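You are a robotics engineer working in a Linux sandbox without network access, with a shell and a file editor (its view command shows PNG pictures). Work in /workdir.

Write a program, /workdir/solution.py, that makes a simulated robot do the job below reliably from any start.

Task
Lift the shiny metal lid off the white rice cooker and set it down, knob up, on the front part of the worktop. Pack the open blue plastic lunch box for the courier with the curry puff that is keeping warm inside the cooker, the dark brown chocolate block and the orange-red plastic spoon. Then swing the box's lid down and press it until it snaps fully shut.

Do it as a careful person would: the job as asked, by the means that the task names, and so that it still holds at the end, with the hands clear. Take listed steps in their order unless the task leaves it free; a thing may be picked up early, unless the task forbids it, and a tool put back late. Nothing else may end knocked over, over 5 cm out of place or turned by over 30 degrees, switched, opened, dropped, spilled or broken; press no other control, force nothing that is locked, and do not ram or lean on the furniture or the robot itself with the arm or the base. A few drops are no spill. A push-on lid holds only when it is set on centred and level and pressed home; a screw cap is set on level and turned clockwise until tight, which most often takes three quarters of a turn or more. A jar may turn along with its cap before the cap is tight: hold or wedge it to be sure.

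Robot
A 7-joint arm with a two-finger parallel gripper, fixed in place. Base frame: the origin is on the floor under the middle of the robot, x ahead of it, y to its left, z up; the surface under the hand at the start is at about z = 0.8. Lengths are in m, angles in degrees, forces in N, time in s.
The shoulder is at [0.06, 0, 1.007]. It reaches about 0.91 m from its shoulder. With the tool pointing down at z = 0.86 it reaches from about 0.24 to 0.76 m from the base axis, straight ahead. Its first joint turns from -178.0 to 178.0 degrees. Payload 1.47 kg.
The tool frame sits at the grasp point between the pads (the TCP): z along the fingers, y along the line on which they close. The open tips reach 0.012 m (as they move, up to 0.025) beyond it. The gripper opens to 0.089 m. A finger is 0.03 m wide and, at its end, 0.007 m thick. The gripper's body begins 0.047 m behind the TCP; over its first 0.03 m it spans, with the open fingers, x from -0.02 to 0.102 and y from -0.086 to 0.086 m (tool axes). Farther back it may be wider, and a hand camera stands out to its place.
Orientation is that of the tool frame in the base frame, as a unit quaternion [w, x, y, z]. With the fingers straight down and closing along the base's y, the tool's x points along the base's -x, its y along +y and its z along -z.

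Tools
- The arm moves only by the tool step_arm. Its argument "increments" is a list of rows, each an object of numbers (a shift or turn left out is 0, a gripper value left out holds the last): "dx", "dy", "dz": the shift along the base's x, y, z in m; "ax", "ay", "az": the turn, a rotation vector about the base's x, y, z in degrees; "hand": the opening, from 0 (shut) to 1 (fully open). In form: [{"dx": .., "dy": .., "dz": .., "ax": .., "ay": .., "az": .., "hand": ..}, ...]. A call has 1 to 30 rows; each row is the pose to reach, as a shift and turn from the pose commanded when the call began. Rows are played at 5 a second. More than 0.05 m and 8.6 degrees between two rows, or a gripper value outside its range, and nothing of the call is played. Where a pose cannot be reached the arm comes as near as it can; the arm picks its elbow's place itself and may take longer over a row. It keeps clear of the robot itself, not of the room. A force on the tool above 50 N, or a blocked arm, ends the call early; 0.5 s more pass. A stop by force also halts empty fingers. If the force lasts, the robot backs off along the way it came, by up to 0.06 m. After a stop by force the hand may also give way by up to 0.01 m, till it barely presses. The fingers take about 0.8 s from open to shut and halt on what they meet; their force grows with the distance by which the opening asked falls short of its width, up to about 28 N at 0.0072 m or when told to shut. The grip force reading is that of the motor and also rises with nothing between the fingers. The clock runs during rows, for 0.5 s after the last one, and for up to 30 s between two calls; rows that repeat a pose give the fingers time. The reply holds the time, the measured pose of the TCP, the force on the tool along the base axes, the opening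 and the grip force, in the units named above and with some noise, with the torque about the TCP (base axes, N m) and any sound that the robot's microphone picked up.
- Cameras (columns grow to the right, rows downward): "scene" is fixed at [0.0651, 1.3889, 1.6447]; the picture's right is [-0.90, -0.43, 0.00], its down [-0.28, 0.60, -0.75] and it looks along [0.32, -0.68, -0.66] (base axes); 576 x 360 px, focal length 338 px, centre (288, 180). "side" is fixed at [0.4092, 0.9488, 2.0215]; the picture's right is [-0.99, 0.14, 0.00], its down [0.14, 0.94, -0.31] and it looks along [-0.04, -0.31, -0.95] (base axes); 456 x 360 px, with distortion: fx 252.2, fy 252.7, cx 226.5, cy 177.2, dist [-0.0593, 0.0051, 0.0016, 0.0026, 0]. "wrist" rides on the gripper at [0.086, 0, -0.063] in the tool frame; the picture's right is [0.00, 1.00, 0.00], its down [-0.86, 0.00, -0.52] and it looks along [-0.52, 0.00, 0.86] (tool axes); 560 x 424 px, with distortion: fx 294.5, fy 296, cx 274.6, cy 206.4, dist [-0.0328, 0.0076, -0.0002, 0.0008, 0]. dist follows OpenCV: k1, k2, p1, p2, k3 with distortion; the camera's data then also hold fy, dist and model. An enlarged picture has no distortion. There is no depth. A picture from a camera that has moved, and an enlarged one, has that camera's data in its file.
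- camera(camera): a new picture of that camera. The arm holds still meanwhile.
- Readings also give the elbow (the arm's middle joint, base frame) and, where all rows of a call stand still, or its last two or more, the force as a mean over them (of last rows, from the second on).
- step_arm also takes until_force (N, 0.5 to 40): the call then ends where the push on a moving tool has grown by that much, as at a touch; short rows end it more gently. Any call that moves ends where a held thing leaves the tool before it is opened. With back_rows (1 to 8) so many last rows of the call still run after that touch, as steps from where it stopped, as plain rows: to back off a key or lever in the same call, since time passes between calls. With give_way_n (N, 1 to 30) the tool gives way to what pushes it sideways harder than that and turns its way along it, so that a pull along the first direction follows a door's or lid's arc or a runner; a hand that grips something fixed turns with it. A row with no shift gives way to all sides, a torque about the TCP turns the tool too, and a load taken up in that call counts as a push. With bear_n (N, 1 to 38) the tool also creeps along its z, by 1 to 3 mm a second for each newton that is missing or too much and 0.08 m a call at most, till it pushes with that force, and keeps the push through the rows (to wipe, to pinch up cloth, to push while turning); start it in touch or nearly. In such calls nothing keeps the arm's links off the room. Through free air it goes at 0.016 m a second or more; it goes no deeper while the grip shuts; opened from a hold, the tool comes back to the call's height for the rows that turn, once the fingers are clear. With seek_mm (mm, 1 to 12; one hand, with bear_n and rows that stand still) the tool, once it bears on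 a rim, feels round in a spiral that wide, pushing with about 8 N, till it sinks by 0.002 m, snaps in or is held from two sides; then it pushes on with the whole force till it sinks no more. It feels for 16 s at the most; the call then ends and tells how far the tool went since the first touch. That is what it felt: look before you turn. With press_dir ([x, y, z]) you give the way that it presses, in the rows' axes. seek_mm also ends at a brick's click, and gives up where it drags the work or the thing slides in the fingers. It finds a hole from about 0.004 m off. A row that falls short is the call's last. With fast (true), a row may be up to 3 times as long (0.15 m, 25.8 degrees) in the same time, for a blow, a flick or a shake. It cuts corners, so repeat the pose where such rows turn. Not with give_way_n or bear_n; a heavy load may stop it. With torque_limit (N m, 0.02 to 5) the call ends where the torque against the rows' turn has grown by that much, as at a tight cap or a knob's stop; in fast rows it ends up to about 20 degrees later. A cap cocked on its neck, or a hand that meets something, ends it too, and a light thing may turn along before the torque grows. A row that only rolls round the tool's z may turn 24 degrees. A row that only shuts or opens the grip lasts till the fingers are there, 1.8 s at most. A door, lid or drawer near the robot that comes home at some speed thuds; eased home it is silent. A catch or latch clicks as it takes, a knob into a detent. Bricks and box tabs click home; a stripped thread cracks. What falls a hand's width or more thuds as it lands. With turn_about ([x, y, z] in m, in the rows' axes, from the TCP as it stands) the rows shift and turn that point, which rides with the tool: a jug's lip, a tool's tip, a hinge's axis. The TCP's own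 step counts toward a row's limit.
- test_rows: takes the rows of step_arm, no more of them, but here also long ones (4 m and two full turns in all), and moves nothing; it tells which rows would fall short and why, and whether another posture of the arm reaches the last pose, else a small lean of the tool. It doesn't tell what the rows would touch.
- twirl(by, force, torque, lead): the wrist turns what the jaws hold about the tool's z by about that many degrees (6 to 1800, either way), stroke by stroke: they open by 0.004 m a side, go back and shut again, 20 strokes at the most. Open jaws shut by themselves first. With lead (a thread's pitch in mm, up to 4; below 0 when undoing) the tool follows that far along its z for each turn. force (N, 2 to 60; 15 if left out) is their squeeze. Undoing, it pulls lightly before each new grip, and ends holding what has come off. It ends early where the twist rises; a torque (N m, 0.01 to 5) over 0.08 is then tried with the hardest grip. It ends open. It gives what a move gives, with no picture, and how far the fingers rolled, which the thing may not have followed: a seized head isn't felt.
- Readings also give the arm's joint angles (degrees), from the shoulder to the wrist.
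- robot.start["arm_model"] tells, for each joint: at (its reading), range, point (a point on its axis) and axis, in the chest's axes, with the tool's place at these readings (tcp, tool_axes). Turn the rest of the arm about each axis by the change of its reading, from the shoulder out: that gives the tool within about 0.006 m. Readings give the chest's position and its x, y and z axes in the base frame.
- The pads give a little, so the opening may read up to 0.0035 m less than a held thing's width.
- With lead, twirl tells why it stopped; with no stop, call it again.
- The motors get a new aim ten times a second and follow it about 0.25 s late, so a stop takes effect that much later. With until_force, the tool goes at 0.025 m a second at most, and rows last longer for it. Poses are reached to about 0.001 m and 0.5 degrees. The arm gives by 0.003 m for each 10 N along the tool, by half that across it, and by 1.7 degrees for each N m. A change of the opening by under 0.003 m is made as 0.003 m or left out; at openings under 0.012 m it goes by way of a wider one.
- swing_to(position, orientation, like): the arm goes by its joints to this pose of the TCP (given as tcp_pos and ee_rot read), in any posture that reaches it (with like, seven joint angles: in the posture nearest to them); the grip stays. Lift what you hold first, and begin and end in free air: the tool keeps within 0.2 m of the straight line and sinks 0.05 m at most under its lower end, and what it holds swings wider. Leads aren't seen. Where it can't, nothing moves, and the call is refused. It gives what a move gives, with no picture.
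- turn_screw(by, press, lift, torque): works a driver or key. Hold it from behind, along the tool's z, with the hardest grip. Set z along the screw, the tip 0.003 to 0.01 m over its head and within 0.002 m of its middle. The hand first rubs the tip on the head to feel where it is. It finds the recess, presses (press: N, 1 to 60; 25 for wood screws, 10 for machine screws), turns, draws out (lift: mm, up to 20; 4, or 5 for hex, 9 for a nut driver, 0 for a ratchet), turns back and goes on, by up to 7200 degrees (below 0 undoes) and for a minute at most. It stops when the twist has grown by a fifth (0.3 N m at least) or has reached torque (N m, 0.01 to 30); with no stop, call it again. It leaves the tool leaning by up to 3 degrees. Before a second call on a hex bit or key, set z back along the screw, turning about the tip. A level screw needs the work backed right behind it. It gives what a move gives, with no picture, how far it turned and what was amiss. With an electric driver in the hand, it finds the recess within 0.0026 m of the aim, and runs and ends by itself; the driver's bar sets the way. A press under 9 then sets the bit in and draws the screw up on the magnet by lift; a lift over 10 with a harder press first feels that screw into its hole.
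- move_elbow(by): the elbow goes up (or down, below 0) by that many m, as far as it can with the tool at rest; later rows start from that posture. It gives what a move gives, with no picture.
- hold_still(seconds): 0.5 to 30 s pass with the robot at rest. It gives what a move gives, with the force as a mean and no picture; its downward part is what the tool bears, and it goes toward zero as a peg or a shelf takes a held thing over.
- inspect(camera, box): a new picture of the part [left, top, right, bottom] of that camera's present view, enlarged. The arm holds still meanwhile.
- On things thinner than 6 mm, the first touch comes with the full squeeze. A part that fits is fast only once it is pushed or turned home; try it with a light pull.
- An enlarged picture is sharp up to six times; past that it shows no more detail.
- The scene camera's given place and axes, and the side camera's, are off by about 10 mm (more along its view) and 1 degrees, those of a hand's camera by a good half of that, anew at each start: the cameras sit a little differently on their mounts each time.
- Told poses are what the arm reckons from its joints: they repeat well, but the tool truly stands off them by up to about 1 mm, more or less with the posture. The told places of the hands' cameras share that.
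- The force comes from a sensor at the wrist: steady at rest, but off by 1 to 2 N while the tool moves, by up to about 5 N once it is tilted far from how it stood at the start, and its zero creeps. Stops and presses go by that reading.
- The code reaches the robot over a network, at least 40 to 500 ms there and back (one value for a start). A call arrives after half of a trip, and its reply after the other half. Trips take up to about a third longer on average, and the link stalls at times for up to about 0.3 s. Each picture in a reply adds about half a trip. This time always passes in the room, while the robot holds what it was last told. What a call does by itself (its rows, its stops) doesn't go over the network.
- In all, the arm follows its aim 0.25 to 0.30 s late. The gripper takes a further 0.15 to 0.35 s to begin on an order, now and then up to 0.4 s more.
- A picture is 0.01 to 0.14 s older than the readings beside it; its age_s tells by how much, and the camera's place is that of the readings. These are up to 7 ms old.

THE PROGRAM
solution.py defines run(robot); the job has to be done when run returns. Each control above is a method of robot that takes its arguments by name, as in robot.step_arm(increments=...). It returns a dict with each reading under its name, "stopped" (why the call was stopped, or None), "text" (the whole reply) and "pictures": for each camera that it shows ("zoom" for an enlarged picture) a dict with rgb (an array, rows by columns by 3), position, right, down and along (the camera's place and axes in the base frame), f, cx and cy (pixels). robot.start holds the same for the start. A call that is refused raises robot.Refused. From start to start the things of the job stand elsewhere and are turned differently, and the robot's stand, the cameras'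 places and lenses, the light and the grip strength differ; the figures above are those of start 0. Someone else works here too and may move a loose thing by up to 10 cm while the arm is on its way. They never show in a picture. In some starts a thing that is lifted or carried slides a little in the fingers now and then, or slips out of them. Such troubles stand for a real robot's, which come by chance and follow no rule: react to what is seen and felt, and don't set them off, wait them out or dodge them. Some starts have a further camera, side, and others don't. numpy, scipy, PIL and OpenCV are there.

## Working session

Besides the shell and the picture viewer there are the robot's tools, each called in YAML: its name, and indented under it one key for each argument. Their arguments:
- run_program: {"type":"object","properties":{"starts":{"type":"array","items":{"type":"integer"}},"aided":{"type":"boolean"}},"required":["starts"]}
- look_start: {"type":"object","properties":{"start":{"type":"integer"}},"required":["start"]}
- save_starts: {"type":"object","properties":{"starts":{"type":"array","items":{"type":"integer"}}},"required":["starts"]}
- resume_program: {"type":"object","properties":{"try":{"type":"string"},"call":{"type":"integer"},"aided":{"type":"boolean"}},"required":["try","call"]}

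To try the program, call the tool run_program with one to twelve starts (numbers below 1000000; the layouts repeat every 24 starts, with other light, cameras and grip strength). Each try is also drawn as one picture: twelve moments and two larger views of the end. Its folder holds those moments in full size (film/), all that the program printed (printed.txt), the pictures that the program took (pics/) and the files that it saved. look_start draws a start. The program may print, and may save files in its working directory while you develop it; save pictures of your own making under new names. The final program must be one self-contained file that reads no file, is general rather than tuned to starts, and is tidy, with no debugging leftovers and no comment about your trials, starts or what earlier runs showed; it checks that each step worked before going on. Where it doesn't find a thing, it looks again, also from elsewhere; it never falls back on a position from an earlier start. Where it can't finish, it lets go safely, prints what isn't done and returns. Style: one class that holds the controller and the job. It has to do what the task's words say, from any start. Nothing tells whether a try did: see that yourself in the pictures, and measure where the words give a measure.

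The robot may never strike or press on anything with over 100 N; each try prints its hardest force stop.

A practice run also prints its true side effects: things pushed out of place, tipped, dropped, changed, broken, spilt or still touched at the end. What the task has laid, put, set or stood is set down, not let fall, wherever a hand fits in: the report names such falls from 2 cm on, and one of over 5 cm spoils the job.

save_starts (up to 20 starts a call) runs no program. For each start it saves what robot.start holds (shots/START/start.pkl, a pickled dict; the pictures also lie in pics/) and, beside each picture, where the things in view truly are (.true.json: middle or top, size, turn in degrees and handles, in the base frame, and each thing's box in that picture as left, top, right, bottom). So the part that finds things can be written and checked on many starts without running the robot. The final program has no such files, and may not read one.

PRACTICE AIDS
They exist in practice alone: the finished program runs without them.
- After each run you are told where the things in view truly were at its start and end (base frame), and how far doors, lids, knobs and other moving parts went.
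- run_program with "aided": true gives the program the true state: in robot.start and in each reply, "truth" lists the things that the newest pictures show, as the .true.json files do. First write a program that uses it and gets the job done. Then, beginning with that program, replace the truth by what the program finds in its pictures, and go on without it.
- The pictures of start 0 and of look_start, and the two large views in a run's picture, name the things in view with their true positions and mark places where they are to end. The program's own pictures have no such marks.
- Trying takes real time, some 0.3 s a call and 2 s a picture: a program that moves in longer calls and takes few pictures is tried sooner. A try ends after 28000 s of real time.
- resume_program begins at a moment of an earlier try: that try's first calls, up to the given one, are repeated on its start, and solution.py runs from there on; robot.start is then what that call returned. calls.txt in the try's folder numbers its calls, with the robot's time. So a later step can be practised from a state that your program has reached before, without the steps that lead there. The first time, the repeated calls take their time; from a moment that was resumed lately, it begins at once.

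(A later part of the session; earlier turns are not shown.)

run_program:
  starts: [113,105,127,117,119,120,121,122,123,124,125,130]

```text
start 113: the program ran to its end; ended at 358 s after 143 calls; force stops 0; side effects: none; picture: runs/029_start113/film.png
truly, at the start (base frame, m): rice cooker lid middle [0.732, -0.315, 0.982], turned 180.0 degrees; worktop top [0.764, 0.127, 0.8], turned 135.0 degrees; lunch box top [0.517, 0.013, 0.804], turned -103.0 degrees; chocolate block middle [0.71, -0.034, 0.81], turned 164.0 degrees; soup spoon middle [0.723, 0.135, 0.803], turned -82.0 degrees; lunch box lid middle [0.626, -0.012, 0.91], turned to 105.0 degrees (shut 0.0, open 105.0); mixer whisk middle [0.457, -0.387, 1.078], turned to -0.0 degrees (shut 0.0, open 360.0); water temperature dial middle [0.152, -0.421, 1.165], turned to 0.0 degrees (shut 0.0, open 240.0); mixer head middle [0.586, -0.516, 1.142], turned to 52.0 degrees (shut 0.0, open 52.0); dispenser tap middle [0.185, -0.454, 1.231], turned to 0.0 degrees (shut 0.0, open 60.0); lunch box middle [0.517, 0.013, 0.821], turned -103.0 degrees; cook lever middle [0.732, -0.185, 0.871], turned to -0.0 degrees (shut 0.0, open 16.0); rice cooker pot middle [0.732, -0.315, 0.899], turned 180.0 degrees; stand mixer middle [0.53, -0.46, 0.924], turned -135.0 degrees; almond drop bottle middle [0.765, -0.486, 1.16], turned -170.0 degrees; rice cooker middle [0.732, -0.31, 0.875], turned 180.0 degrees
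truly, at the end (base frame, m): rice cooker lid middle [0.404, -0.191, 0.828], turned -118.0 degrees; worktop top [0.764, 0.127, 0.8], turned 135.0 degrees; lunch box top [0.519, 0.013, 0.804], turned -103.0 degrees; chocolate block middle [0.51, 0.065, 0.814], turned -117.0 degrees; soup spoon middle [0.545, 0.008, 0.807], turned -97.0 degrees; lunch box lid middle [0.516, 0.014, 0.867], turned to -0.0 degrees (shut 0.0, open 105.0); lunch box middle [0.519, 0.013, 0.821], turned -103.0 degrees; cook lever middle [0.732, -0.185, 0.871], turned to -0.0 degrees (shut 0.0, open 16.0); mixer whisk middle [0.457, -0.387, 1.078], turned to -0.0 degrees (shut 0.0, open 360.0)
truly, parts that move: lunch box lid turns from 0 (shut) to 105 (open) degrees: 105 at the start, -0 to 105 on the way, -0 at the end; mixer whisk turns from 0 (shut) to 360 (open) degrees: -0 at the start, -0 to -0 on the way, -0 at the end; water temperature dial turns from 0 (shut) to 240 (open) degrees: 0 at the start, 0 to 0 on the way, 0 at the end; mixer head turns from 0 (shut) to 52 (open) degrees: 52 at the start, 52 to 52 on the way, 52 at the end; dispenser tap turns from 0 (shut) to 60 (open) degrees: 0 at the start, 0 to 0 on the way, 0 at the end; cook lever turns from 0 (shut) to 16 (open) degrees: -0 at the start, -0 to -0 on the way, -0 at the end; cutlery unit top drawer slides from 0 (shut) to 380 (open) mm: 0 at the start, 0 to 0 on the way, 0 at the end; pot cupboard right door turns from 0 (shut) to 92 (open) degrees: 0 at the start, 0 to 0 on the way, 0 at the end
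pack: missed the spoon
The lunch box is packed and shut.
kn=32 li=29 grcu=22 pacu=0 grch=4 pach=0 grsp=10 grsp=10 grsp=58 pasp=1 sw=0 cpu 43 t 358

start 105: the program ran to its end; ended at 290 s after 123 calls; force stops 0; side effects: none; picture: runs/029_start105/film.png
truly, at the start (base frame, m): rice cooker lid middle [0.69, 0.245, 0.982], turned -135.0 degrees; worktop top [0.4, 0.58, 0.8], turned 180.0 degrees; lunch box top [0.306, 0.241, 0.804], turned 87.0 degrees; chocolate block middle [0.538, 0.481, 0.81], turned 0.0 degrees; soup spoon middle [0.397, 0.575, 0.803], turned -43.0 degrees; lunch box lid middle [0.194, 0.246, 0.91], turned to 105.0 degrees (shut 0.0, open 105.0); lunch box middle [0.306, 0.241, 0.821], turned 87.0 degrees
truly, at the end (base frame, m): rice cooker lid middle [0.345, 0.741, 0.828], turned -65.0 degrees; worktop top [0.4, 0.58, 0.8], turned 180.0 degrees; lunch box top [0.306, 0.241, 0.804], turned 87.0 degrees; chocolate block middle [0.323, 0.19, 0.814], turned -25.0 degrees; soup spoon middle [0.277, 0.242, 0.807], turned 88.0 degrees; lunch box lid middle [0.309, 0.241, 0.867], turned to -0.0 degrees (shut 0.0, open 105.0); lunch box middle [0.306, 0.241, 0.821], turned 87.0 degrees; mixer whisk middle [0.547, 0.0, 1.078], turned to -0.0 degrees (shut 0.0, open 360.0); cook lever middle [0.598, 0.337, 0.871], turned to -0.0 degrees (shut 0.0, open 16.0); rice cooker pot middle [0.69, 0.245, 0.899], turned -135.0 degrees; rice cooker middle [0.687, 0.248, 0.875], turned -135.0 degrees; rice cooker cord middle [0.686, 0.129, 0.812]; canister lid middle [0.735, 0.44, 1.045], turned 180.0 degrees
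truly, parts that move: lunch box lid turns from 0 (shut) to 105 (open) degrees: 105 at the start, -0 to 105 on the way, -0 at the end; mixer whisk turns from 0 (shut) to 360 (open) degrees: -0 at the start, -0 to -0 on the way, -0 at the end; water temperature dial turns from 0 (shut) to 240 (open) degrees: 0 at the start, 0 to 0 on the way, 0 at the end; cook lever turns from 0 (shut) to 16 (open) degrees: -0 at the start, -0 to -0 on the way, -0 at the end; mixer head turns from 0 (shut) to 52 (open) degrees: 52 at the start, 52 to 52 on the way, 52 at the end
The lunch box is packed and shut.
kn=20 li=16 grcu=16 pacu=0 grch=2 pach=0 grsp=0 pasp=0 sw=0 cpu 32 t 290

start 127: the program ran to its end; ended at 314 s after 119 calls; force stops 0; side effects: none; picture: runs/029_start127/film.png
truly, at the start (base frame, m): rice cooker lid middle [0.74, 0.245, 0.982], turned -135.0 degrees; worktop top [0.45, 0.58, 0.8], turned 180.0 degrees; lunch box top [0.388, 0.178, 0.804], turned -84.0 degrees; chocolate block middle [0.467, 0.386, 0.81], turned -13.0 degrees; soup spoon middle [0.369, 0.615, 0.803], turned -76.0 degrees; lunch box lid middle [0.499, 0.189, 0.91], turned to 105.0 degrees (shut 0.0, open 105.0); water temperature dial middle [0.405, -0.24, 1.165], turned to 0.0 degrees (shut 0.0, open 240.0); dispenser tap middle [0.452, -0.24, 1.231], turned to 0.0 degrees (shut 0.0, open 60.0); mixer whisk middle [0.597, 0.0, 1.078], turned to -0.0 degrees (shut 0.0, open 360.0)
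truly, at the end (base frame, m): rice cooker lid middle [0.329, 0.43, 0.828], turned -142.0 degrees; worktop top [0.45, 0.58, 0.8], turned 180.0 degrees; lunch box top [0.391, 0.18, 0.804], turned -85.0 degrees; chocolate block middle [0.366, 0.223, 0.814], turned -40.0 degrees; soup spoon middle [0.419, 0.179, 0.807], turned -84.0 degrees; lunch box lid middle [0.389, 0.179, 0.867], turned to -0.0 degrees (shut 0.0, open 105.0); lunch box middle [0.391, 0.18, 0.821], turned -85.0 degrees; mixer whisk middle [0.597, 0.0, 1.078], turned to -0.0 degrees (shut 0.0, open 360.0); cook lever middle [0.648, 0.337, 0.871], turned to -0.0 degrees (shut 0.0, open 16.0); water temperature dial middle [0.405, -0.24, 1.165], turned to 0.0 degrees (shut 0.0, open 240.0); rice cooker pot middle [0.74, 0.245, 0.899], turned -135.0 degrees; rice cooker middle [0.737, 0.248, 0.875], turned -135.0 degrees
truly, parts that move: lunch box lid turns from 0 (shut) to 105 (open) degrees: 105 at the start, -0 to 105 on the way, -0 at the end; water temperature dial turns from 0 (shut) to 240 (open) degrees: 0 at the start, 0 to 0 on the way, 0 at the end; dispenser tap turns from 0 (shut) to 60 (open) degrees: 0 at the start, 0 to 0 on the way, 0 at the end; mixer whisk turns from 0 (shut) to 360 (open) degrees: -0 at the start, -0 to -0 on the way, -0 at the end; mixer head turns from 0 (shut) to 52 (open) degrees: 52 at the start, 52 to 52 on the way, 52 at the end; cook lever turns from 0 (shut) to 16 (open) degrees: -0 at the start, -0 to -0 on the way, -0 at the end; pot cupboard right door turns from 0 (shut) to 92 (open) degrees: 0 at the start, 0 to 0 on the way, 0 at the end; cutlery unit top drawer slides from 0 (shut) to 380 (open) mm: 0 at the start, 0 to 0 on the way, 0 at the end
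The lunch box is packed and shut.
kn=56 li=53 grcu=12 pacu=0 grch=0 pach=0 grsp=0 pasp=0 sw=0 cpu 33 t 314

start 117: the program ran to its end; ended at 278 s after 121 calls; force stops 0; side effects: none; picture: runs/029_start117/film.png
truly, at the start (base frame, m): rice cooker lid middle [0.69, 0.295, 0.982], turned -135.0 degrees; worktop top [0.4, 0.63, 0.8], turned 180.0 degrees; lunch box top [0.381, 0.148, 0.804], turned -78.0 degrees; chocolate block middle [0.365, 0.528, 0.81], turned 21.0 degrees; soup spoon middle [0.319, 0.702, 0.803], turned 129.0 degrees; lunch box lid middle [0.49, 0.172, 0.91], turned to 105.0 degrees (shut 0.0, open 105.0); mixer whisk middle [0.547, 0.05, 1.078], turned to -0.0 degrees (shut 0.0, open 360.0); lunch box middle [0.381, 0.148, 0.821], turned -78.0 degrees; mixer head middle [0.729, 0.05, 1.142], turned to 52.0 degrees (shut 0.0, open 52.0); mixer bowl middle [0.691, -0.205, 1.293], turned -120.0 degrees
truly, at the end (base frame, m): rice cooker lid middle [0.4, 0.397, 0.828], turned -131.0 degrees; worktop top [0.4, 0.63, 0.8], turned 180.0 degrees; lunch box top [0.384, 0.15, 0.804], turned -79.0 degrees; chocolate block middle [0.353, 0.195, 0.814], turned 71.0 degrees; soup spoon middle [0.407, 0.159, 0.807], turned -82.0 degrees; lunch box lid middle [0.381, 0.15, 0.867], turned to -0.0 degrees (shut 0.0, open 105.0); mixer whisk middle [0.547, 0.05, 1.078], turned to -0.0 degrees (shut 0.0, open 360.0); lunch box middle [0.384, 0.15, 0.821], turned -79.0 degrees; water temperature dial middle [0.355, -0.19, 1.165], turned to 0.0 degrees (shut 0.0, open 240.0); cook lever middle [0.598, 0.387, 0.871], turned to -0.0 degrees (shut 0.0, open 16.0); mixer head middle [0.729, 0.05, 1.142], turned to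 52.0 degrees (shut 0.0, open 52.0); rice cooker pot middle [0.69, 0.295, 0.899], turned -135.0 degrees; rice cooker cord middle [0.686, 0.178, 0.812]; rice cooker middle [0.687, 0.298, 0.875], turned -135.0 degrees; stand mixer middle [0.65, 0.05, 0.924], turned -90.0 degrees
truly, parts that move: lunch box lid turns from 0 (shut) to 105 (open) degrees: 105 at the start, -0 to 105 on the way, -0 at the end; mixer whisk turns from 0 (shut) to 360 (open) degrees: -0 at the start, -0 to -0 on the way, -0 at the end; mixer head turns from 0 (shut) to 52 (open) degrees: 52 at the start, 52 to 52 on the way, 52 at the end; dispenser tap turns from 0 (shut) to 60 (open) degrees: 0 at the start, 0 to 0 on the way, 0 at the end; water temperature dial turns from 0 (shut) to 240 (open) degrees: 0 at the start, 0 to 0 on the way, 0 at the end; cook lever turns from 0 (shut) to 16 (open) degrees: -0 at the start, -0 to -0 on the way, -0 at the end; cutlery unit top drawer slides from 0 (shut) to 380 (open) mm: 0 at the start, 0 to 0 on the way, 0 at the end; pot cupboard left door turns from 0 (shut) to 92 (open) degrees: 0 at the start, 0 to 0 on the way, 0 at the end
The lunch box is packed and shut.
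kn=17 li=14 grcu=11 pacu=0 grch=0 pach=0 grsp=6 pasp=0 sw=0 cpu 34 t 278

start 119: the simulator could not run this start; take another

start 120: the program ran to its end; ended at 307 s after 121 calls; force stops 0; side effects: none; picture: runs/029_start120/film.png
truly, at the start (base frame, m): rice cooker lid middle [0.69, 0.295, 0.982], turned -135.0 degrees; worktop top [0.4, 0.63, 0.8], turned 180.0 degrees; lunch box top [0.315, 0.314, 0.804], turned -126.0 degrees; chocolate block middle [0.273, 0.489, 0.81], turned -83.0 degrees; soup spoon middle [0.311, 0.701, 0.803], turned -48.0 degrees; lunch box lid middle [0.405, 0.248, 0.91], turned to 105.0 degrees (shut 0.0, open 105.0); lunch box middle [0.315, 0.314, 0.821], turned -126.0 degrees; cook lever middle [0.598, 0.387, 0.871], turned to -0.0 degrees (shut 0.0, open 16.0); mixer whisk middle [0.547, 0.05, 1.078], turned to -0.0 degrees (shut 0.0, open 360.0)
truly, at the end (base frame, m): rice cooker lid middle [0.459, 0.505, 0.828], turned -109.0 degrees; worktop top [0.4, 0.63, 0.8], turned 180.0 degrees; lunch box top [0.322, 0.312, 0.804], turned -127.0 degrees; chocolate block middle [0.275, 0.284, 0.814], turned 128.0 degrees; soup spoon middle [0.336, 0.293, 0.807], turned 42.0 degrees; lunch box lid middle [0.32, 0.314, 0.867], turned to -0.0 degrees (shut 0.0, open 105.0); lunch box middle [0.322, 0.312, 0.821], turned -127.0 degrees; cook lever middle [0.598, 0.387, 0.871], turned to -0.0 degrees (shut 0.0, open 16.0); mixer whisk middle [0.547, 0.05, 1.078], turned to -0.0 degrees (shut 0.0, open 360.0); rice cooker pot middle [0.69, 0.295, 0.899], turned -135.0 degrees; rice cooker middle [0.687, 0.298, 0.875], turned -135.0 degrees
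truly, parts that move: lunch box lid turns from 0 (shut) to 105 (open) degrees: 105 at the start, -0 to 105 on the way, -0 at the end; cook lever turns from 0 (shut) to 16 (open) degrees: -0 at the start, -0 to -0 on the way, -0 at the end; mixer whisk turns from 0 (shut) to 360 (open) degrees: -0 at the start, -0 to -0 on the way, -0 at the end; water temperature dial turns from 0 (shut) to 240 (open) degrees: 0 at the start, 0 to 0 on the way, 0 at the end; dispenser tap turns from 0 (shut) to 60 (open) degrees: 0 at the start, 0 to 0 on the way, 0 at the end; mixer head turns from 0 (shut) to 52 (open) degrees: 52 at the start, 52 to 52 on the way, 52 at the end
The lunch box is packed and shut.
kn=17 li=12 grcu=22 pacu=1 grch=0 pach=0 grsp=9 pasp=7 sw=0 cpu 34 t 307

start 121: the program ran to its end; ended at 382 s after 157 calls; force stops 0; side effects: none; picture: runs/029_start121/film.png
truly, at the start (base frame, m): rice cooker lid middle [0.668, 0.378, 0.982], turned -90.0 degrees; worktop top [0.226, 0.41, 0.8], turned -135.0 degrees; lunch box top [0.491, 0.027, 0.804], turned -172.0 degrees; chocolate block middle [0.264, 0.286, 0.81], turned -31.0 degrees; soup spoon middle [0.182, 0.409, 0.803], turned 118.0 degrees; lunch box lid middle [0.506, -0.084, 0.91], turned to 105.0 degrees (shut 0.0, open 105.0); mango middle [0.349, 0.599, 0.888], turned -115.0 degrees
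truly, at the end (base frame, m): rice cooker lid middle [0.03, 0.605, 0.828], turned -73.0 degrees; worktop top [0.226, 0.41, 0.8], turned -135.0 degrees; lunch box top [0.492, 0.027, 0.804], turned -172.0 degrees; chocolate block middle [0.538, 0.053, 0.814], turned -140.0 degrees; soup spoon middle [0.498, -0.001, 0.807], turned 16.0 degrees; lunch box lid middle [0.492, 0.03, 0.867], turned to -0.0 degrees (shut 0.0, open 105.0); lunch box middle [0.492, 0.027, 0.821], turned -172.0 degrees; mixer whisk middle [0.74, 0.104, 1.078], turned to -0.0 degrees (shut 0.0, open 360.0); cook lever middle [0.538, 0.378, 0.871], turned to -0.0 degrees (shut 0.0, open 16.0); rice cooker pot middle [0.668, 0.378, 0.899], turned -90.0 degrees; rice cooker middle [0.664, 0.378, 0.875], turned -90.0 degrees; rice cooker cord middle [0.748, 0.294, 0.812]; mixer head middle [0.869, 0.233, 1.142], turned to 52.0 degrees (shut 0.0, open 52.0); stand mixer middle [0.813, 0.177, 0.924], turned -45.0 degrees
truly, parts that move: lunch box lid turns from 0 (shut) to 105 (open) degrees: 105 at the start, -0 to 105 on the way, -0 at the end; mixer whisk turns from 0 (shut) to 360 (open) degrees: -0 at the start, -0 to -0 on the way, -0 at the end; cook lever turns from 0 (shut) to 16 (open) degrees: -0 at the start, -0 to -0 on the way, -0 at the end; mixer head turns from 0 (shut) to 52 (open) degrees: 52 at the start, 52 to 52 on the way, 52 at the end; pot cupboard left door turns from 0 (shut) to 92 (open) degrees: 0 at the start, 0 to 0 on the way, 0 at the end
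pack: missed the chocolate
pack: stopped in row 4: the held thing left the tool; the commanded pose is now the measured one
The lunch box is packed and shut.
kn=12 li=9 grcu=11 pacu=1 grch=0 grch=0 grch=0 pach=0 grsp=0 grsp=0 pasp=2 sw=0 cpu 43 t 382

start 122: the program ran to its end; ended at 303 s after 127 calls; force stops 0; side effects: none; picture: runs/029_start122/film.png
truly, at the start (base frame, m): rice cooker lid middle [0.69, 0.295, 0.982], turned -135.0 degrees; worktop top [0.4, 0.63, 0.8], turned 180.0 degrees; lunch box top [0.328, 0.328, 0.804], turned -96.0 degrees; chocolate block middle [0.496, 0.509, 0.81], turned 113.0 degrees; soup spoon middle [0.314, 0.553, 0.803], turned 43.0 degrees; lunch box lid middle [0.439, 0.315, 0.91], turned to 105.0 degrees (shut 0.0, open 105.0); lunch box middle [0.328, 0.328, 0.821], turned -96.0 degrees
truly, at the end (base frame, m): rice cooker lid middle [0.35, 0.738, 0.828], turned -47.0 degrees; worktop top [0.4, 0.63, 0.8], turned 180.0 degrees; lunch box top [0.33, 0.329, 0.804], turned -97.0 degrees; chocolate block middle [0.303, 0.282, 0.814], turned 98.0 degrees; soup spoon middle [0.357, 0.327, 0.807], turned 83.0 degrees; lunch box lid middle [0.327, 0.33, 0.867], turned to -0.0 degrees (shut 0.0, open 105.0); lunch box middle [0.33, 0.329, 0.821], turned -97.0 degrees; cook lever middle [0.598, 0.387, 0.871], turned to -0.0 degrees (shut 0.0, open 16.0); mixer whisk middle [0.547, 0.05, 1.078], turned to -0.0 degrees (shut 0.0, open 360.0); rice cooker pot middle [0.69, 0.295, 0.899], turned -135.0 degrees
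truly, parts that move: lunch box lid turns from 0 (shut) to 105 (open) degrees: 105 at the start, -0 to 105 on the way, -0 at the end; mixer whisk turns from 0 (shut) to 360 (open) degrees: -0 at the start, -0 to -0 on the way, -0 at the end; water temperature dial turns from 0 (shut) to 240 (open) degrees: 0 at the start, 0 to 0 on the way, 0 at the end; dispenser tap turns from 0 (shut) to 60 (open) degrees: 0 at the start, 0 to 0 on the way, 0 at the end; mixer head turns from 0 (shut) to 52 (open) degrees: 52 at the start, 52 to 52 on the way, 52 at the end; cook lever turns from 0 (shut) to 16 (open) degrees: -0 at the start, -0 to -0 on the way, -0 at the end; pot cupboard left door turns from 0 (shut) to 92 (open) degrees: 0 at the start, 0 to 0 on the way, 0 at the end; pot cupboard right door turns from 0 (shut) to 92 (open) degrees: 0 at the start, 0 to 0 on the way, 0 at the end
The lunch box is packed and shut.
kn=13 li=8 grcu=20 pacu=0 grch=0 pach=0 grsp=0 pasp=0 sw=0 cpu 35 t 303

start 123: the program ran to its end; ended at 289 s after 131 calls; force stops 0; side effects: none; picture: runs/029_start123/film.png
truly, at the start (base frame, m): rice cooker lid middle [0.661, -0.315, 0.982], turned 180.0 degrees; worktop top [0.693, 0.127, 0.8], turned 135.0 degrees; lunch box top [0.305, -0.206, 0.804], turned -74.0 degrees; chocolate block middle [0.655, 0.228, 0.81], turned -141.0 degrees; soup spoon middle [0.453, -0.083, 0.803], turned 172.0 degrees; lunch box lid middle [0.412, -0.175, 0.91], turned to 105.0 degrees (shut 0.0, open 105.0); lunch box middle [0.305, -0.206, 0.821], turned -74.0 degrees; cook lever middle [0.661, -0.185, 0.871], turned to -0.0 degrees (shut 0.0, open 16.0); mixer whisk middle [0.387, -0.387, 1.078], turned to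 -0.0 degrees (shut 0.0, open 360.0)
truly, at the end (base frame, m): rice cooker lid middle [0.616, 0.051, 0.828], turned -127.0 degrees; worktop top [0.693, 0.127, 0.8], turned 135.0 degrees; lunch box top [0.307, -0.207, 0.804], turned -74.0 degrees; chocolate block middle [0.273, -0.165, 0.814], turned 41.0 degrees; soup spoon middle [0.333, -0.2, 0.807], turned -74.0 degrees; lunch box lid middle [0.304, -0.208, 0.867], turned to -0.0 degrees (shut 0.0, open 105.0); mixer whisk middle [0.387, -0.387, 1.078], turned to -0.0 degrees (shut 0.0, open 360.0); lunch box middle [0.307, -0.207, 0.821], turned -74.0 degrees; mixer head middle [0.516, -0.516, 1.142], turned to 52.0 degrees (shut 0.0, open 52.0); stand mixer middle [0.46, -0.46, 0.924], turned -135.0 degrees; rice cooker cord middle [0.576, -0.394, 0.812]; cook lever middle [0.661, -0.185, 0.871], turned to -0.0 degrees (shut 0.0, open 16.0); rice cooker pot middle [0.661, -0.315, 0.899], turned -180.0 degrees
truly, parts that move: lunch box lid turns from 0 (shut) to 105 (open) degrees: 105 at the start, -0 to 105 on the way, -0 at the end; cook lever turns from 0 (shut) to 16 (open) degrees: -0 at the start, -0 to -0 on the way, -0 at the end; mixer whisk turns from 0 (shut) to 360 (open) degrees: -0 at the start, -0 to -0 on the way, -0 at the end; mixer head turns from 0 (shut) to 52 (open) degrees: 52 at the start, 52 to 52 on the way, 52 at the end; cutlery unit top drawer slides from 0 (shut) to 380 (open) mm: 0 at the start, 0 to 0 on the way, 0 at the end; pot cupboard left door turns from 0 (shut) to 92 (open) degrees: 0 at the start, 0 to 0 on the way, 0 at the end; pot cupboard right door turns from 0 (shut) to 92 (open) degrees: 0 at the start, 0 to 0 on the way, 0 at the end
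The lunch box is packed and shut.
kn=7 li=6 grcu=11 pacu=0 grch=0 pach=0 grsp=0 pasp=0 sw=0 cpu 30 t 289

start 124: the program ran to its end; ended at 304 s after 126 calls; force stops 0; side effects: none; picture: runs/029_start124/film.png
truly, at the start (base frame, m): rice cooker lid middle [0.69, 0.245, 0.982], turned -135.0 degrees; worktop top [0.4, 0.58, 0.8], turned 180.0 degrees; lunch box top [0.369, 0.251, 0.804], turned 158.0 degrees; chocolate block middle [0.56, 0.466, 0.81], turned -108.0 degrees; soup spoon middle [0.282, 0.578, 0.803], turned 61.0 degrees; lunch box lid middle [0.328, 0.147, 0.91], turned to 105.0 degrees (shut 0.0, open 105.0); mixer whisk middle [0.547, 0.0, 1.078], turned to -0.0 degrees (shut 0.0, open 360.0); dispenser tap middle [0.402, -0.24, 1.231], turned to 0.0 degrees (shut 0.0, open 60.0); water temperature dial middle [0.355, -0.24, 1.165], turned to 0.0 degrees (shut 0.0, open 240.0); mixer head middle [0.729, 0.0, 1.142], turned to 52.0 degrees (shut 0.0, open 52.0); lunch box middle [0.369, 0.251, 0.821], turned 158.0 degrees
truly, at the end (base frame, m): rice cooker lid middle [0.399, 0.501, 0.828], turned -80.0 degrees; worktop top [0.4, 0.58, 0.8], turned 180.0 degrees; lunch box top [0.369, 0.251, 0.804], turned 158.0 degrees; chocolate block middle [0.422, 0.252, 0.814], turned 92.0 degrees; soup spoon middle [0.36, 0.225, 0.807], turned 158.0 degrees; lunch box lid middle [0.37, 0.253, 0.867], turned to -0.0 degrees (shut 0.0, open 105.0); lunch box middle [0.369, 0.251, 0.821], turned 158.0 degrees; cook lever middle [0.598, 0.337, 0.871], turned to -0.0 degrees (shut 0.0, open 16.0); mixer whisk middle [0.547, 0.0, 1.078], turned to -0.0 degrees (shut 0.0, open 360.0); rice cooker pot middle [0.69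, 0.245, 0.899], turned -135.0 degrees; rice cooker middle [0.687, 0.248, 0.875], turned -135.0 degrees; canister lid middle [0.735, 0.44, 1.045], turned 180.0 degrees; green canister middle [0.735, 0.44, 0.92], turned 180.0 degrees; rice cooker cord middle [0.686, 0.128, 0.812]; mango middle [0.629, 0.584, 0.837], turned 165.0 degrees; mango middle [0.621, 0.626, 0.888], turned -160.0 degrees
truly, parts that move: lunch box lid turns from 0 (shut) to 105 (open) degrees: 105 at the start, -0 to 105 on the way, -0 at the end; mixer whisk turns from 0 (shut) to 360 (open) degrees: -0 at the start, -0 to -0 on the way, -0 at the end; dispenser tap turns from 0 (shut) to 60 (open) degrees: 0 at the start, 0 to 0 on the way, 0 at the end; water temperature dial turns from 0 (shut) to 240 (open) degrees: 0 at the start, 0 to 0 on the way, 0 at the end; mixer head turns from 0 (shut) to 52 (open) degrees: 52 at the start, 52 to 52 on the way, 52 at the end; cook lever turns from 0 (shut) to 16 (open) degrees: -0 at the start, -0 to -0 on the way, -0 at the end; pot cupboard right door turns from 0 (shut) to 92 (open) degrees: 0 at the start, 0 to 0 on the way, 0 at the end; pot cupboard left door turns from 0 (shut) to 92 (open) degrees: 0 at the start, 0 to 0 on the way, 0 at the end
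The lunch box is packed and shut.
kn=14 li=13 grcu=10 pacu=0 grch=0 pach=0 grsp=2 pasp=0 sw=0 cpu 36 t 304

start 125: the program ran to its end; ended at 262 s after 120 calls; force stops 0; side effects: none; picture: runs/029_start125/film.png
truly, at the start (base frame, m): rice cooker lid middle [0.74, 0.245, 0.982], turned -135.0 degrees; worktop top [0.45, 0.58, 0.8], turned 180.0 degrees; lunch box top [0.367, 0.22, 0.804], turned -134.0 degrees; chocolate block middle [0.359, 0.402, 0.81], turned 62.0 degrees; soup spoon middle [0.361, 0.548, 0.803], turned -179.0 degrees; lunch box lid middle [0.447, 0.142, 0.91], turned to 105.0 degrees (shut 0.0, open 105.0); mixer whisk middle [0.597, 0.0, 1.078], turned to -0.0 degrees (shut 0.0, open 360.0); water temperature dial middle [0.405, -0.24, 1.165], turned to 0.0 degrees (shut 0.0, open 240.0); lunch box middle [0.367, 0.22, 0.821], turned -134.0 degrees; mixer head middle [0.779, 0.0, 1.142], turned to 52.0 degrees (shut 0.0, open 52.0)
truly, at the end (base frame, m): rice cooker lid middle [0.405, 0.715, 0.828], turned -70.0 degrees; worktop top [0.45, 0.58, 0.8], turned 180.0 degrees; lunch box top [0.369, 0.22, 0.804], turned -134.0 degrees; chocolate block middle [0.388, 0.271, 0.814], turned -28.0 degrees; soup spoon middle [0.387, 0.207, 0.807], turned -125.0 degrees; lunch box lid middle [0.367, 0.222, 0.867], turned to -0.0 degrees (shut 0.0, open 105.0); lunch box middle [0.369, 0.22, 0.821], turned -134.0 degrees; mixer whisk middle [0.597, 0.0, 1.078], turned to -0.0 degrees (shut 0.0, open 360.0); cook lever middle [0.648, 0.337, 0.871], turned to -0.0 degrees (shut 0.0, open 16.0); rice cooker pot middle [0.74, 0.245, 0.899], turned -135.0 degrees; rice cooker middle [0.737, 0.248, 0.875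], turned -135.0 degrees
truly, parts that move: lunch box lid turns from 0 (shut) to 105 (open) degrees: 105 at the start, -0 to 105 on the way, -0 at the end; mixer whisk turns from 0 (shut) to 360 (open) degrees: -0 at the start, -0 to -0 on the way, -0 at the end; water temperature dial turns from 0 (shut) to 240 (open) degrees: 0 at the start, 0 to 0 on the way, 0 at the end; mixer head turns from 0 (shut) to 52 (open) degrees: 52 at the start, 52 to 52 on the way, 52 at the end; cook lever turns from 0 (shut) to 16 (open) degrees: -0 at the start, -0 to -0 on the way, -0 at the end; pot cupboard left door turns from 0 (shut) to 92 (open) degrees: 0 at the start, 0 to 0 on the way, 0 at the end; cutlery unit top drawer slides from 0 (shut) to 380 (open) mm: 0 at the start, 0 to 0 on the way, 0 at the end; pot cupboard right door turns from 0 (shut) to 92 (open) degrees: 0 at the start, 0 to 0 on the way, 0 at the end
The lunch box is packed and shut.
kn=11 li=8 grcu=14 pacu=3 grch=0 pach=0 grsp=0 pasp=3 sw=0 cpu 30 t 262

start 130: the program ran to its end; ended at 319 s after 142 calls; force stops 0; side effects: none; picture: runs/029_start130/film.png
truly, at the start (base frame, m): rice cooker lid middle [0.74, 0.245, 0.982], turned -135.0 degrees; worktop top [0.45, 0.58, 0.8], turned 180.0 degrees; lunch box top [0.402, 0.173, 0.804], turned -122.0 degrees; chocolate block middle [0.402, 0.392, 0.81], turned 76.0 degrees; soup spoon middle [0.351, 0.621, 0.803], turned 54.0 degrees; lunch box lid middle [0.497, 0.114, 0.91], turned to 105.0 degrees (shut 0.0, open 105.0)
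truly, at the end (base frame, m): rice cooker lid middle [0.47, 0.518, 0.828], turned -38.0 degrees; worktop top [0.45, 0.58, 0.8], turned 180.0 degrees; lunch box top [0.404, 0.173, 0.804], turned -122.0 degrees; chocolate block middle [0.362, 0.142, 0.814], turned 173.0 degrees; soup spoon middle [0.432, 0.157, 0.807], turned 56.0 degrees; lunch box lid middle [0.401, 0.174, 0.867], turned to -0.0 degrees (shut 0.0, open 105.0); lunch box middle [0.404, 0.173, 0.821], turned -122.0 degrees; mixer whisk middle [0.597, 0.0, 1.078], turned to -0.0 degrees (shut 0.0, open 360.0); cook lever middle [0.648, 0.337, 0.871], turned to -0.0 degrees (shut 0.0, open 16.0); rice cooker pot middle [0.74, 0.245, 0.899], turned -135.0 degrees; rice cooker middle [0.737, 0.248, 0.875], turned -135.0 degrees; rice cooker cord middle [0.736, 0.129, 0.812]
truly, parts that move: lunch box lid turns from 0 (shut) to 105 (open) degrees: 105 at the start, -0 to 105 on the way, -0 at the end; mixer whisk turns from 0 (shut) to 360 (open) degrees: -0 at the start, -0 to -0 on the way, -0 at the end; water temperature dial turns from 0 (shut) to 240 (open) degrees: 0 at the start, 0 to 0 on the way, 0 at the end; dispenser tap turns from 0 (shut) to 60 (open) degrees: 0 at the start, 0 to 0 on the way, 0 at the end; mixer head turns from 0 (shut) to 52 (open) degrees: 52 at the start, 52 to 52 on the way, 52 at the end; cook lever turns from 0 (shut) to 16 (open) degrees: -0 at the start, -0 to -0 on the way, -0 at the end; cutlery unit top drawer slides from 0 (shut) to 380 (open) mm: 0 at the start, 0 to 0 on the way, 0 at the end; pot cupboard right door turns from 0 (shut) to 92 (open) degrees: 0 at the start, 0 to 0 on the way, 0 at the end
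pack: missed the spoon
The lunch box is packed and shut.
kn=23 li=19 grcu=13 pacu=0 grch=0 pach=0 grsp=0 grsp=5 grsp=7 pasp=1 sw=8 cpu 40 t 319
```

```bash
cd /workdir && ls && wc -l src/* && cat build.sh rep.sh && ./rep.sh 029 | head -150
```

```text
__pycache__
base.py
build.sh
colours.pkl
data.py
ed.py
exp.py
exp1.py
exp_head.py
exp_spoon.py
fake.py
g.py
items.pkl
label.py
lay.py
log.txt
mont.py
mounts.pkl
off.py
pics
pk.py
px.pkl
rep.sh
runs
sh.py
shots
showmap.py
solution.py
src
src_v1
src_v2
start0
t1.py
t2.py
t3.py
t_bundle.py
t_cal.py
t_col.py
t_fin.py
t_fshape.py
t_items.py
t_items2.py
t_kin.py
t_lid.py
t_mask.py
t_one.py
t_open.py
t_proj.py
t_px.py
t_rect.py
t_ring.py
t_room.py
t_rot.py
t_route.py
t_sc.py
t_skew.py
t_spot.py
t_sq.py
t_stat.py
t_wedge.py
tab.py
two.py
v
vlib.py
  357 src/a_geo.py
  284 src/b_vision.py
  372 src/c_arm.py
  219 src/d_look.py
  247 src/e_job.py
  101 src/x_truth.py
   63 src/y_dev.py
    4 src/z_run.py
 1647 total
#!/bin/bash
# usage: build.sh truth|dev|final
cd /workdir/src
case $1 in
truth) cat a_geo.py c_arm.py e_job.py x_truth.py > ../solution.py;;
dev) cat a_geo.py b_vision.py c_arm.py d_look.py e_job.py y_dev.py > ../solution.py;;
final) cat a_geo.py b_vision.py c_arm.py d_look.py e_job.py z_run.py > ../solution.py;;
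esac
python3 -m py_compile ../solution.py
#!/bin/bash
# usage: rep.sh NNN  -> unusual log lines
for d in runs/$1*; do echo == $d $(tail -1 $d/printed.txt | cut -c1-150); grep -E "UNSEEN|MOVED|RECOVER|stopped|thud" $d/log.txt | grep -v -E "touch$|touch heard: click" | cut -c1-${2:-160}; done
== runs/029_start105 kn=20 li=16 grcu=16 pacu=0 grch=2 pach=0 grsp=0 pasp=0 sw=0 cpu 32 t 290
== runs/029_start113 kn=32 li=29 grcu=22 pacu=0 grch=4 pach=0 grsp=10 grsp=10 grsp=58 pasp=1 sw=0 cpu 43 t 358
RECOVER RuntimeError: missed the spoon
UNSEEN spoon
SEEN spoon [0.7736 0.0646 0.8   ] 281 0 score 0.96 shown 0.64 MOVED d 86 0.1s
== runs/029_start117 kn=17 li=14 grcu=11 pacu=0 grch=0 pach=0 grsp=6 pasp=0 sw=0 cpu 34 t 278
== runs/029_start120 kn=17 li=12 grcu=22 pacu=1 grch=0 pach=0 grsp=9 pasp=7 sw=0 cpu 34 t 307
== runs/029_start121 kn=12 li=9 grcu=11 pacu=1 grch=0 grch=0 grch=0 pach=0 grsp=0 grsp=0 pasp=2 sw=0 cpu 43 t 382
RECOVER RuntimeError: missed the chocolate
UNSEEN chocolate
SEEN chocolate [0.3578 0.2713 0.8   ] 152 0 score 0.95 shown 1.00 MOVED d 94 0.1s
  t274 [0.1847, 0.4044, 0.84] F [0.3, -1.0, -0.4] w 0.0 22.6 [80, 9, -3, 126, -11, 55, -33] stopped in row 4: the held thing left the tool
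RECOVER RuntimeError: stopped in row 4: the held thing left the tool; the commanded pose is now the measured one
== runs/029_start122 kn=13 li=8 grcu=20 pacu=0 grch=0 pach=0 grsp=0 pasp=0 sw=0 cpu 35 t 303
== runs/029_start123 kn=7 li=6 grcu=11 pacu=0 grch=0 pach=0 grsp=0 pasp=0 sw=0 cpu 30 t 289
  t102 [0.6572, -0.3207, 0.8727] F [0.0, 0.1, 0.6] w 0.0437 0.1 [-22, 38, -4, 82, -7, 49, 22] stopped in row 4: the held thing left the tool
== runs/029_start124 kn=14 li=13 grcu=10 pacu=0 grch=0 pach=0 grsp=2 pasp=0 sw=0 cpu 36 t 304
== runs/029_start125 kn=11 li=8 grcu=14 pacu=3 grch=0 pach=0 grsp=0 pasp=3 sw=0 cpu 30 t 262
== runs/029_start127 kn=56 li=53 grcu=12 pacu=0 grch=0 pach=0 grsp=0 pasp=0 sw=0 cpu 33 t 314
== runs/029_start130 kn=23 li=19 grcu=13 pacu=0 grch=0 pach=0 grsp=0 grsp=5 grsp=7 pasp=1 sw=8 cpu 40 t 319
RECOVER RuntimeError: missed the spoon
SEEN spoon [0.3724 0.7011 0.8   ] 55 0 score 0.91 shown 0.85 MOVED d 81 0.1s
```

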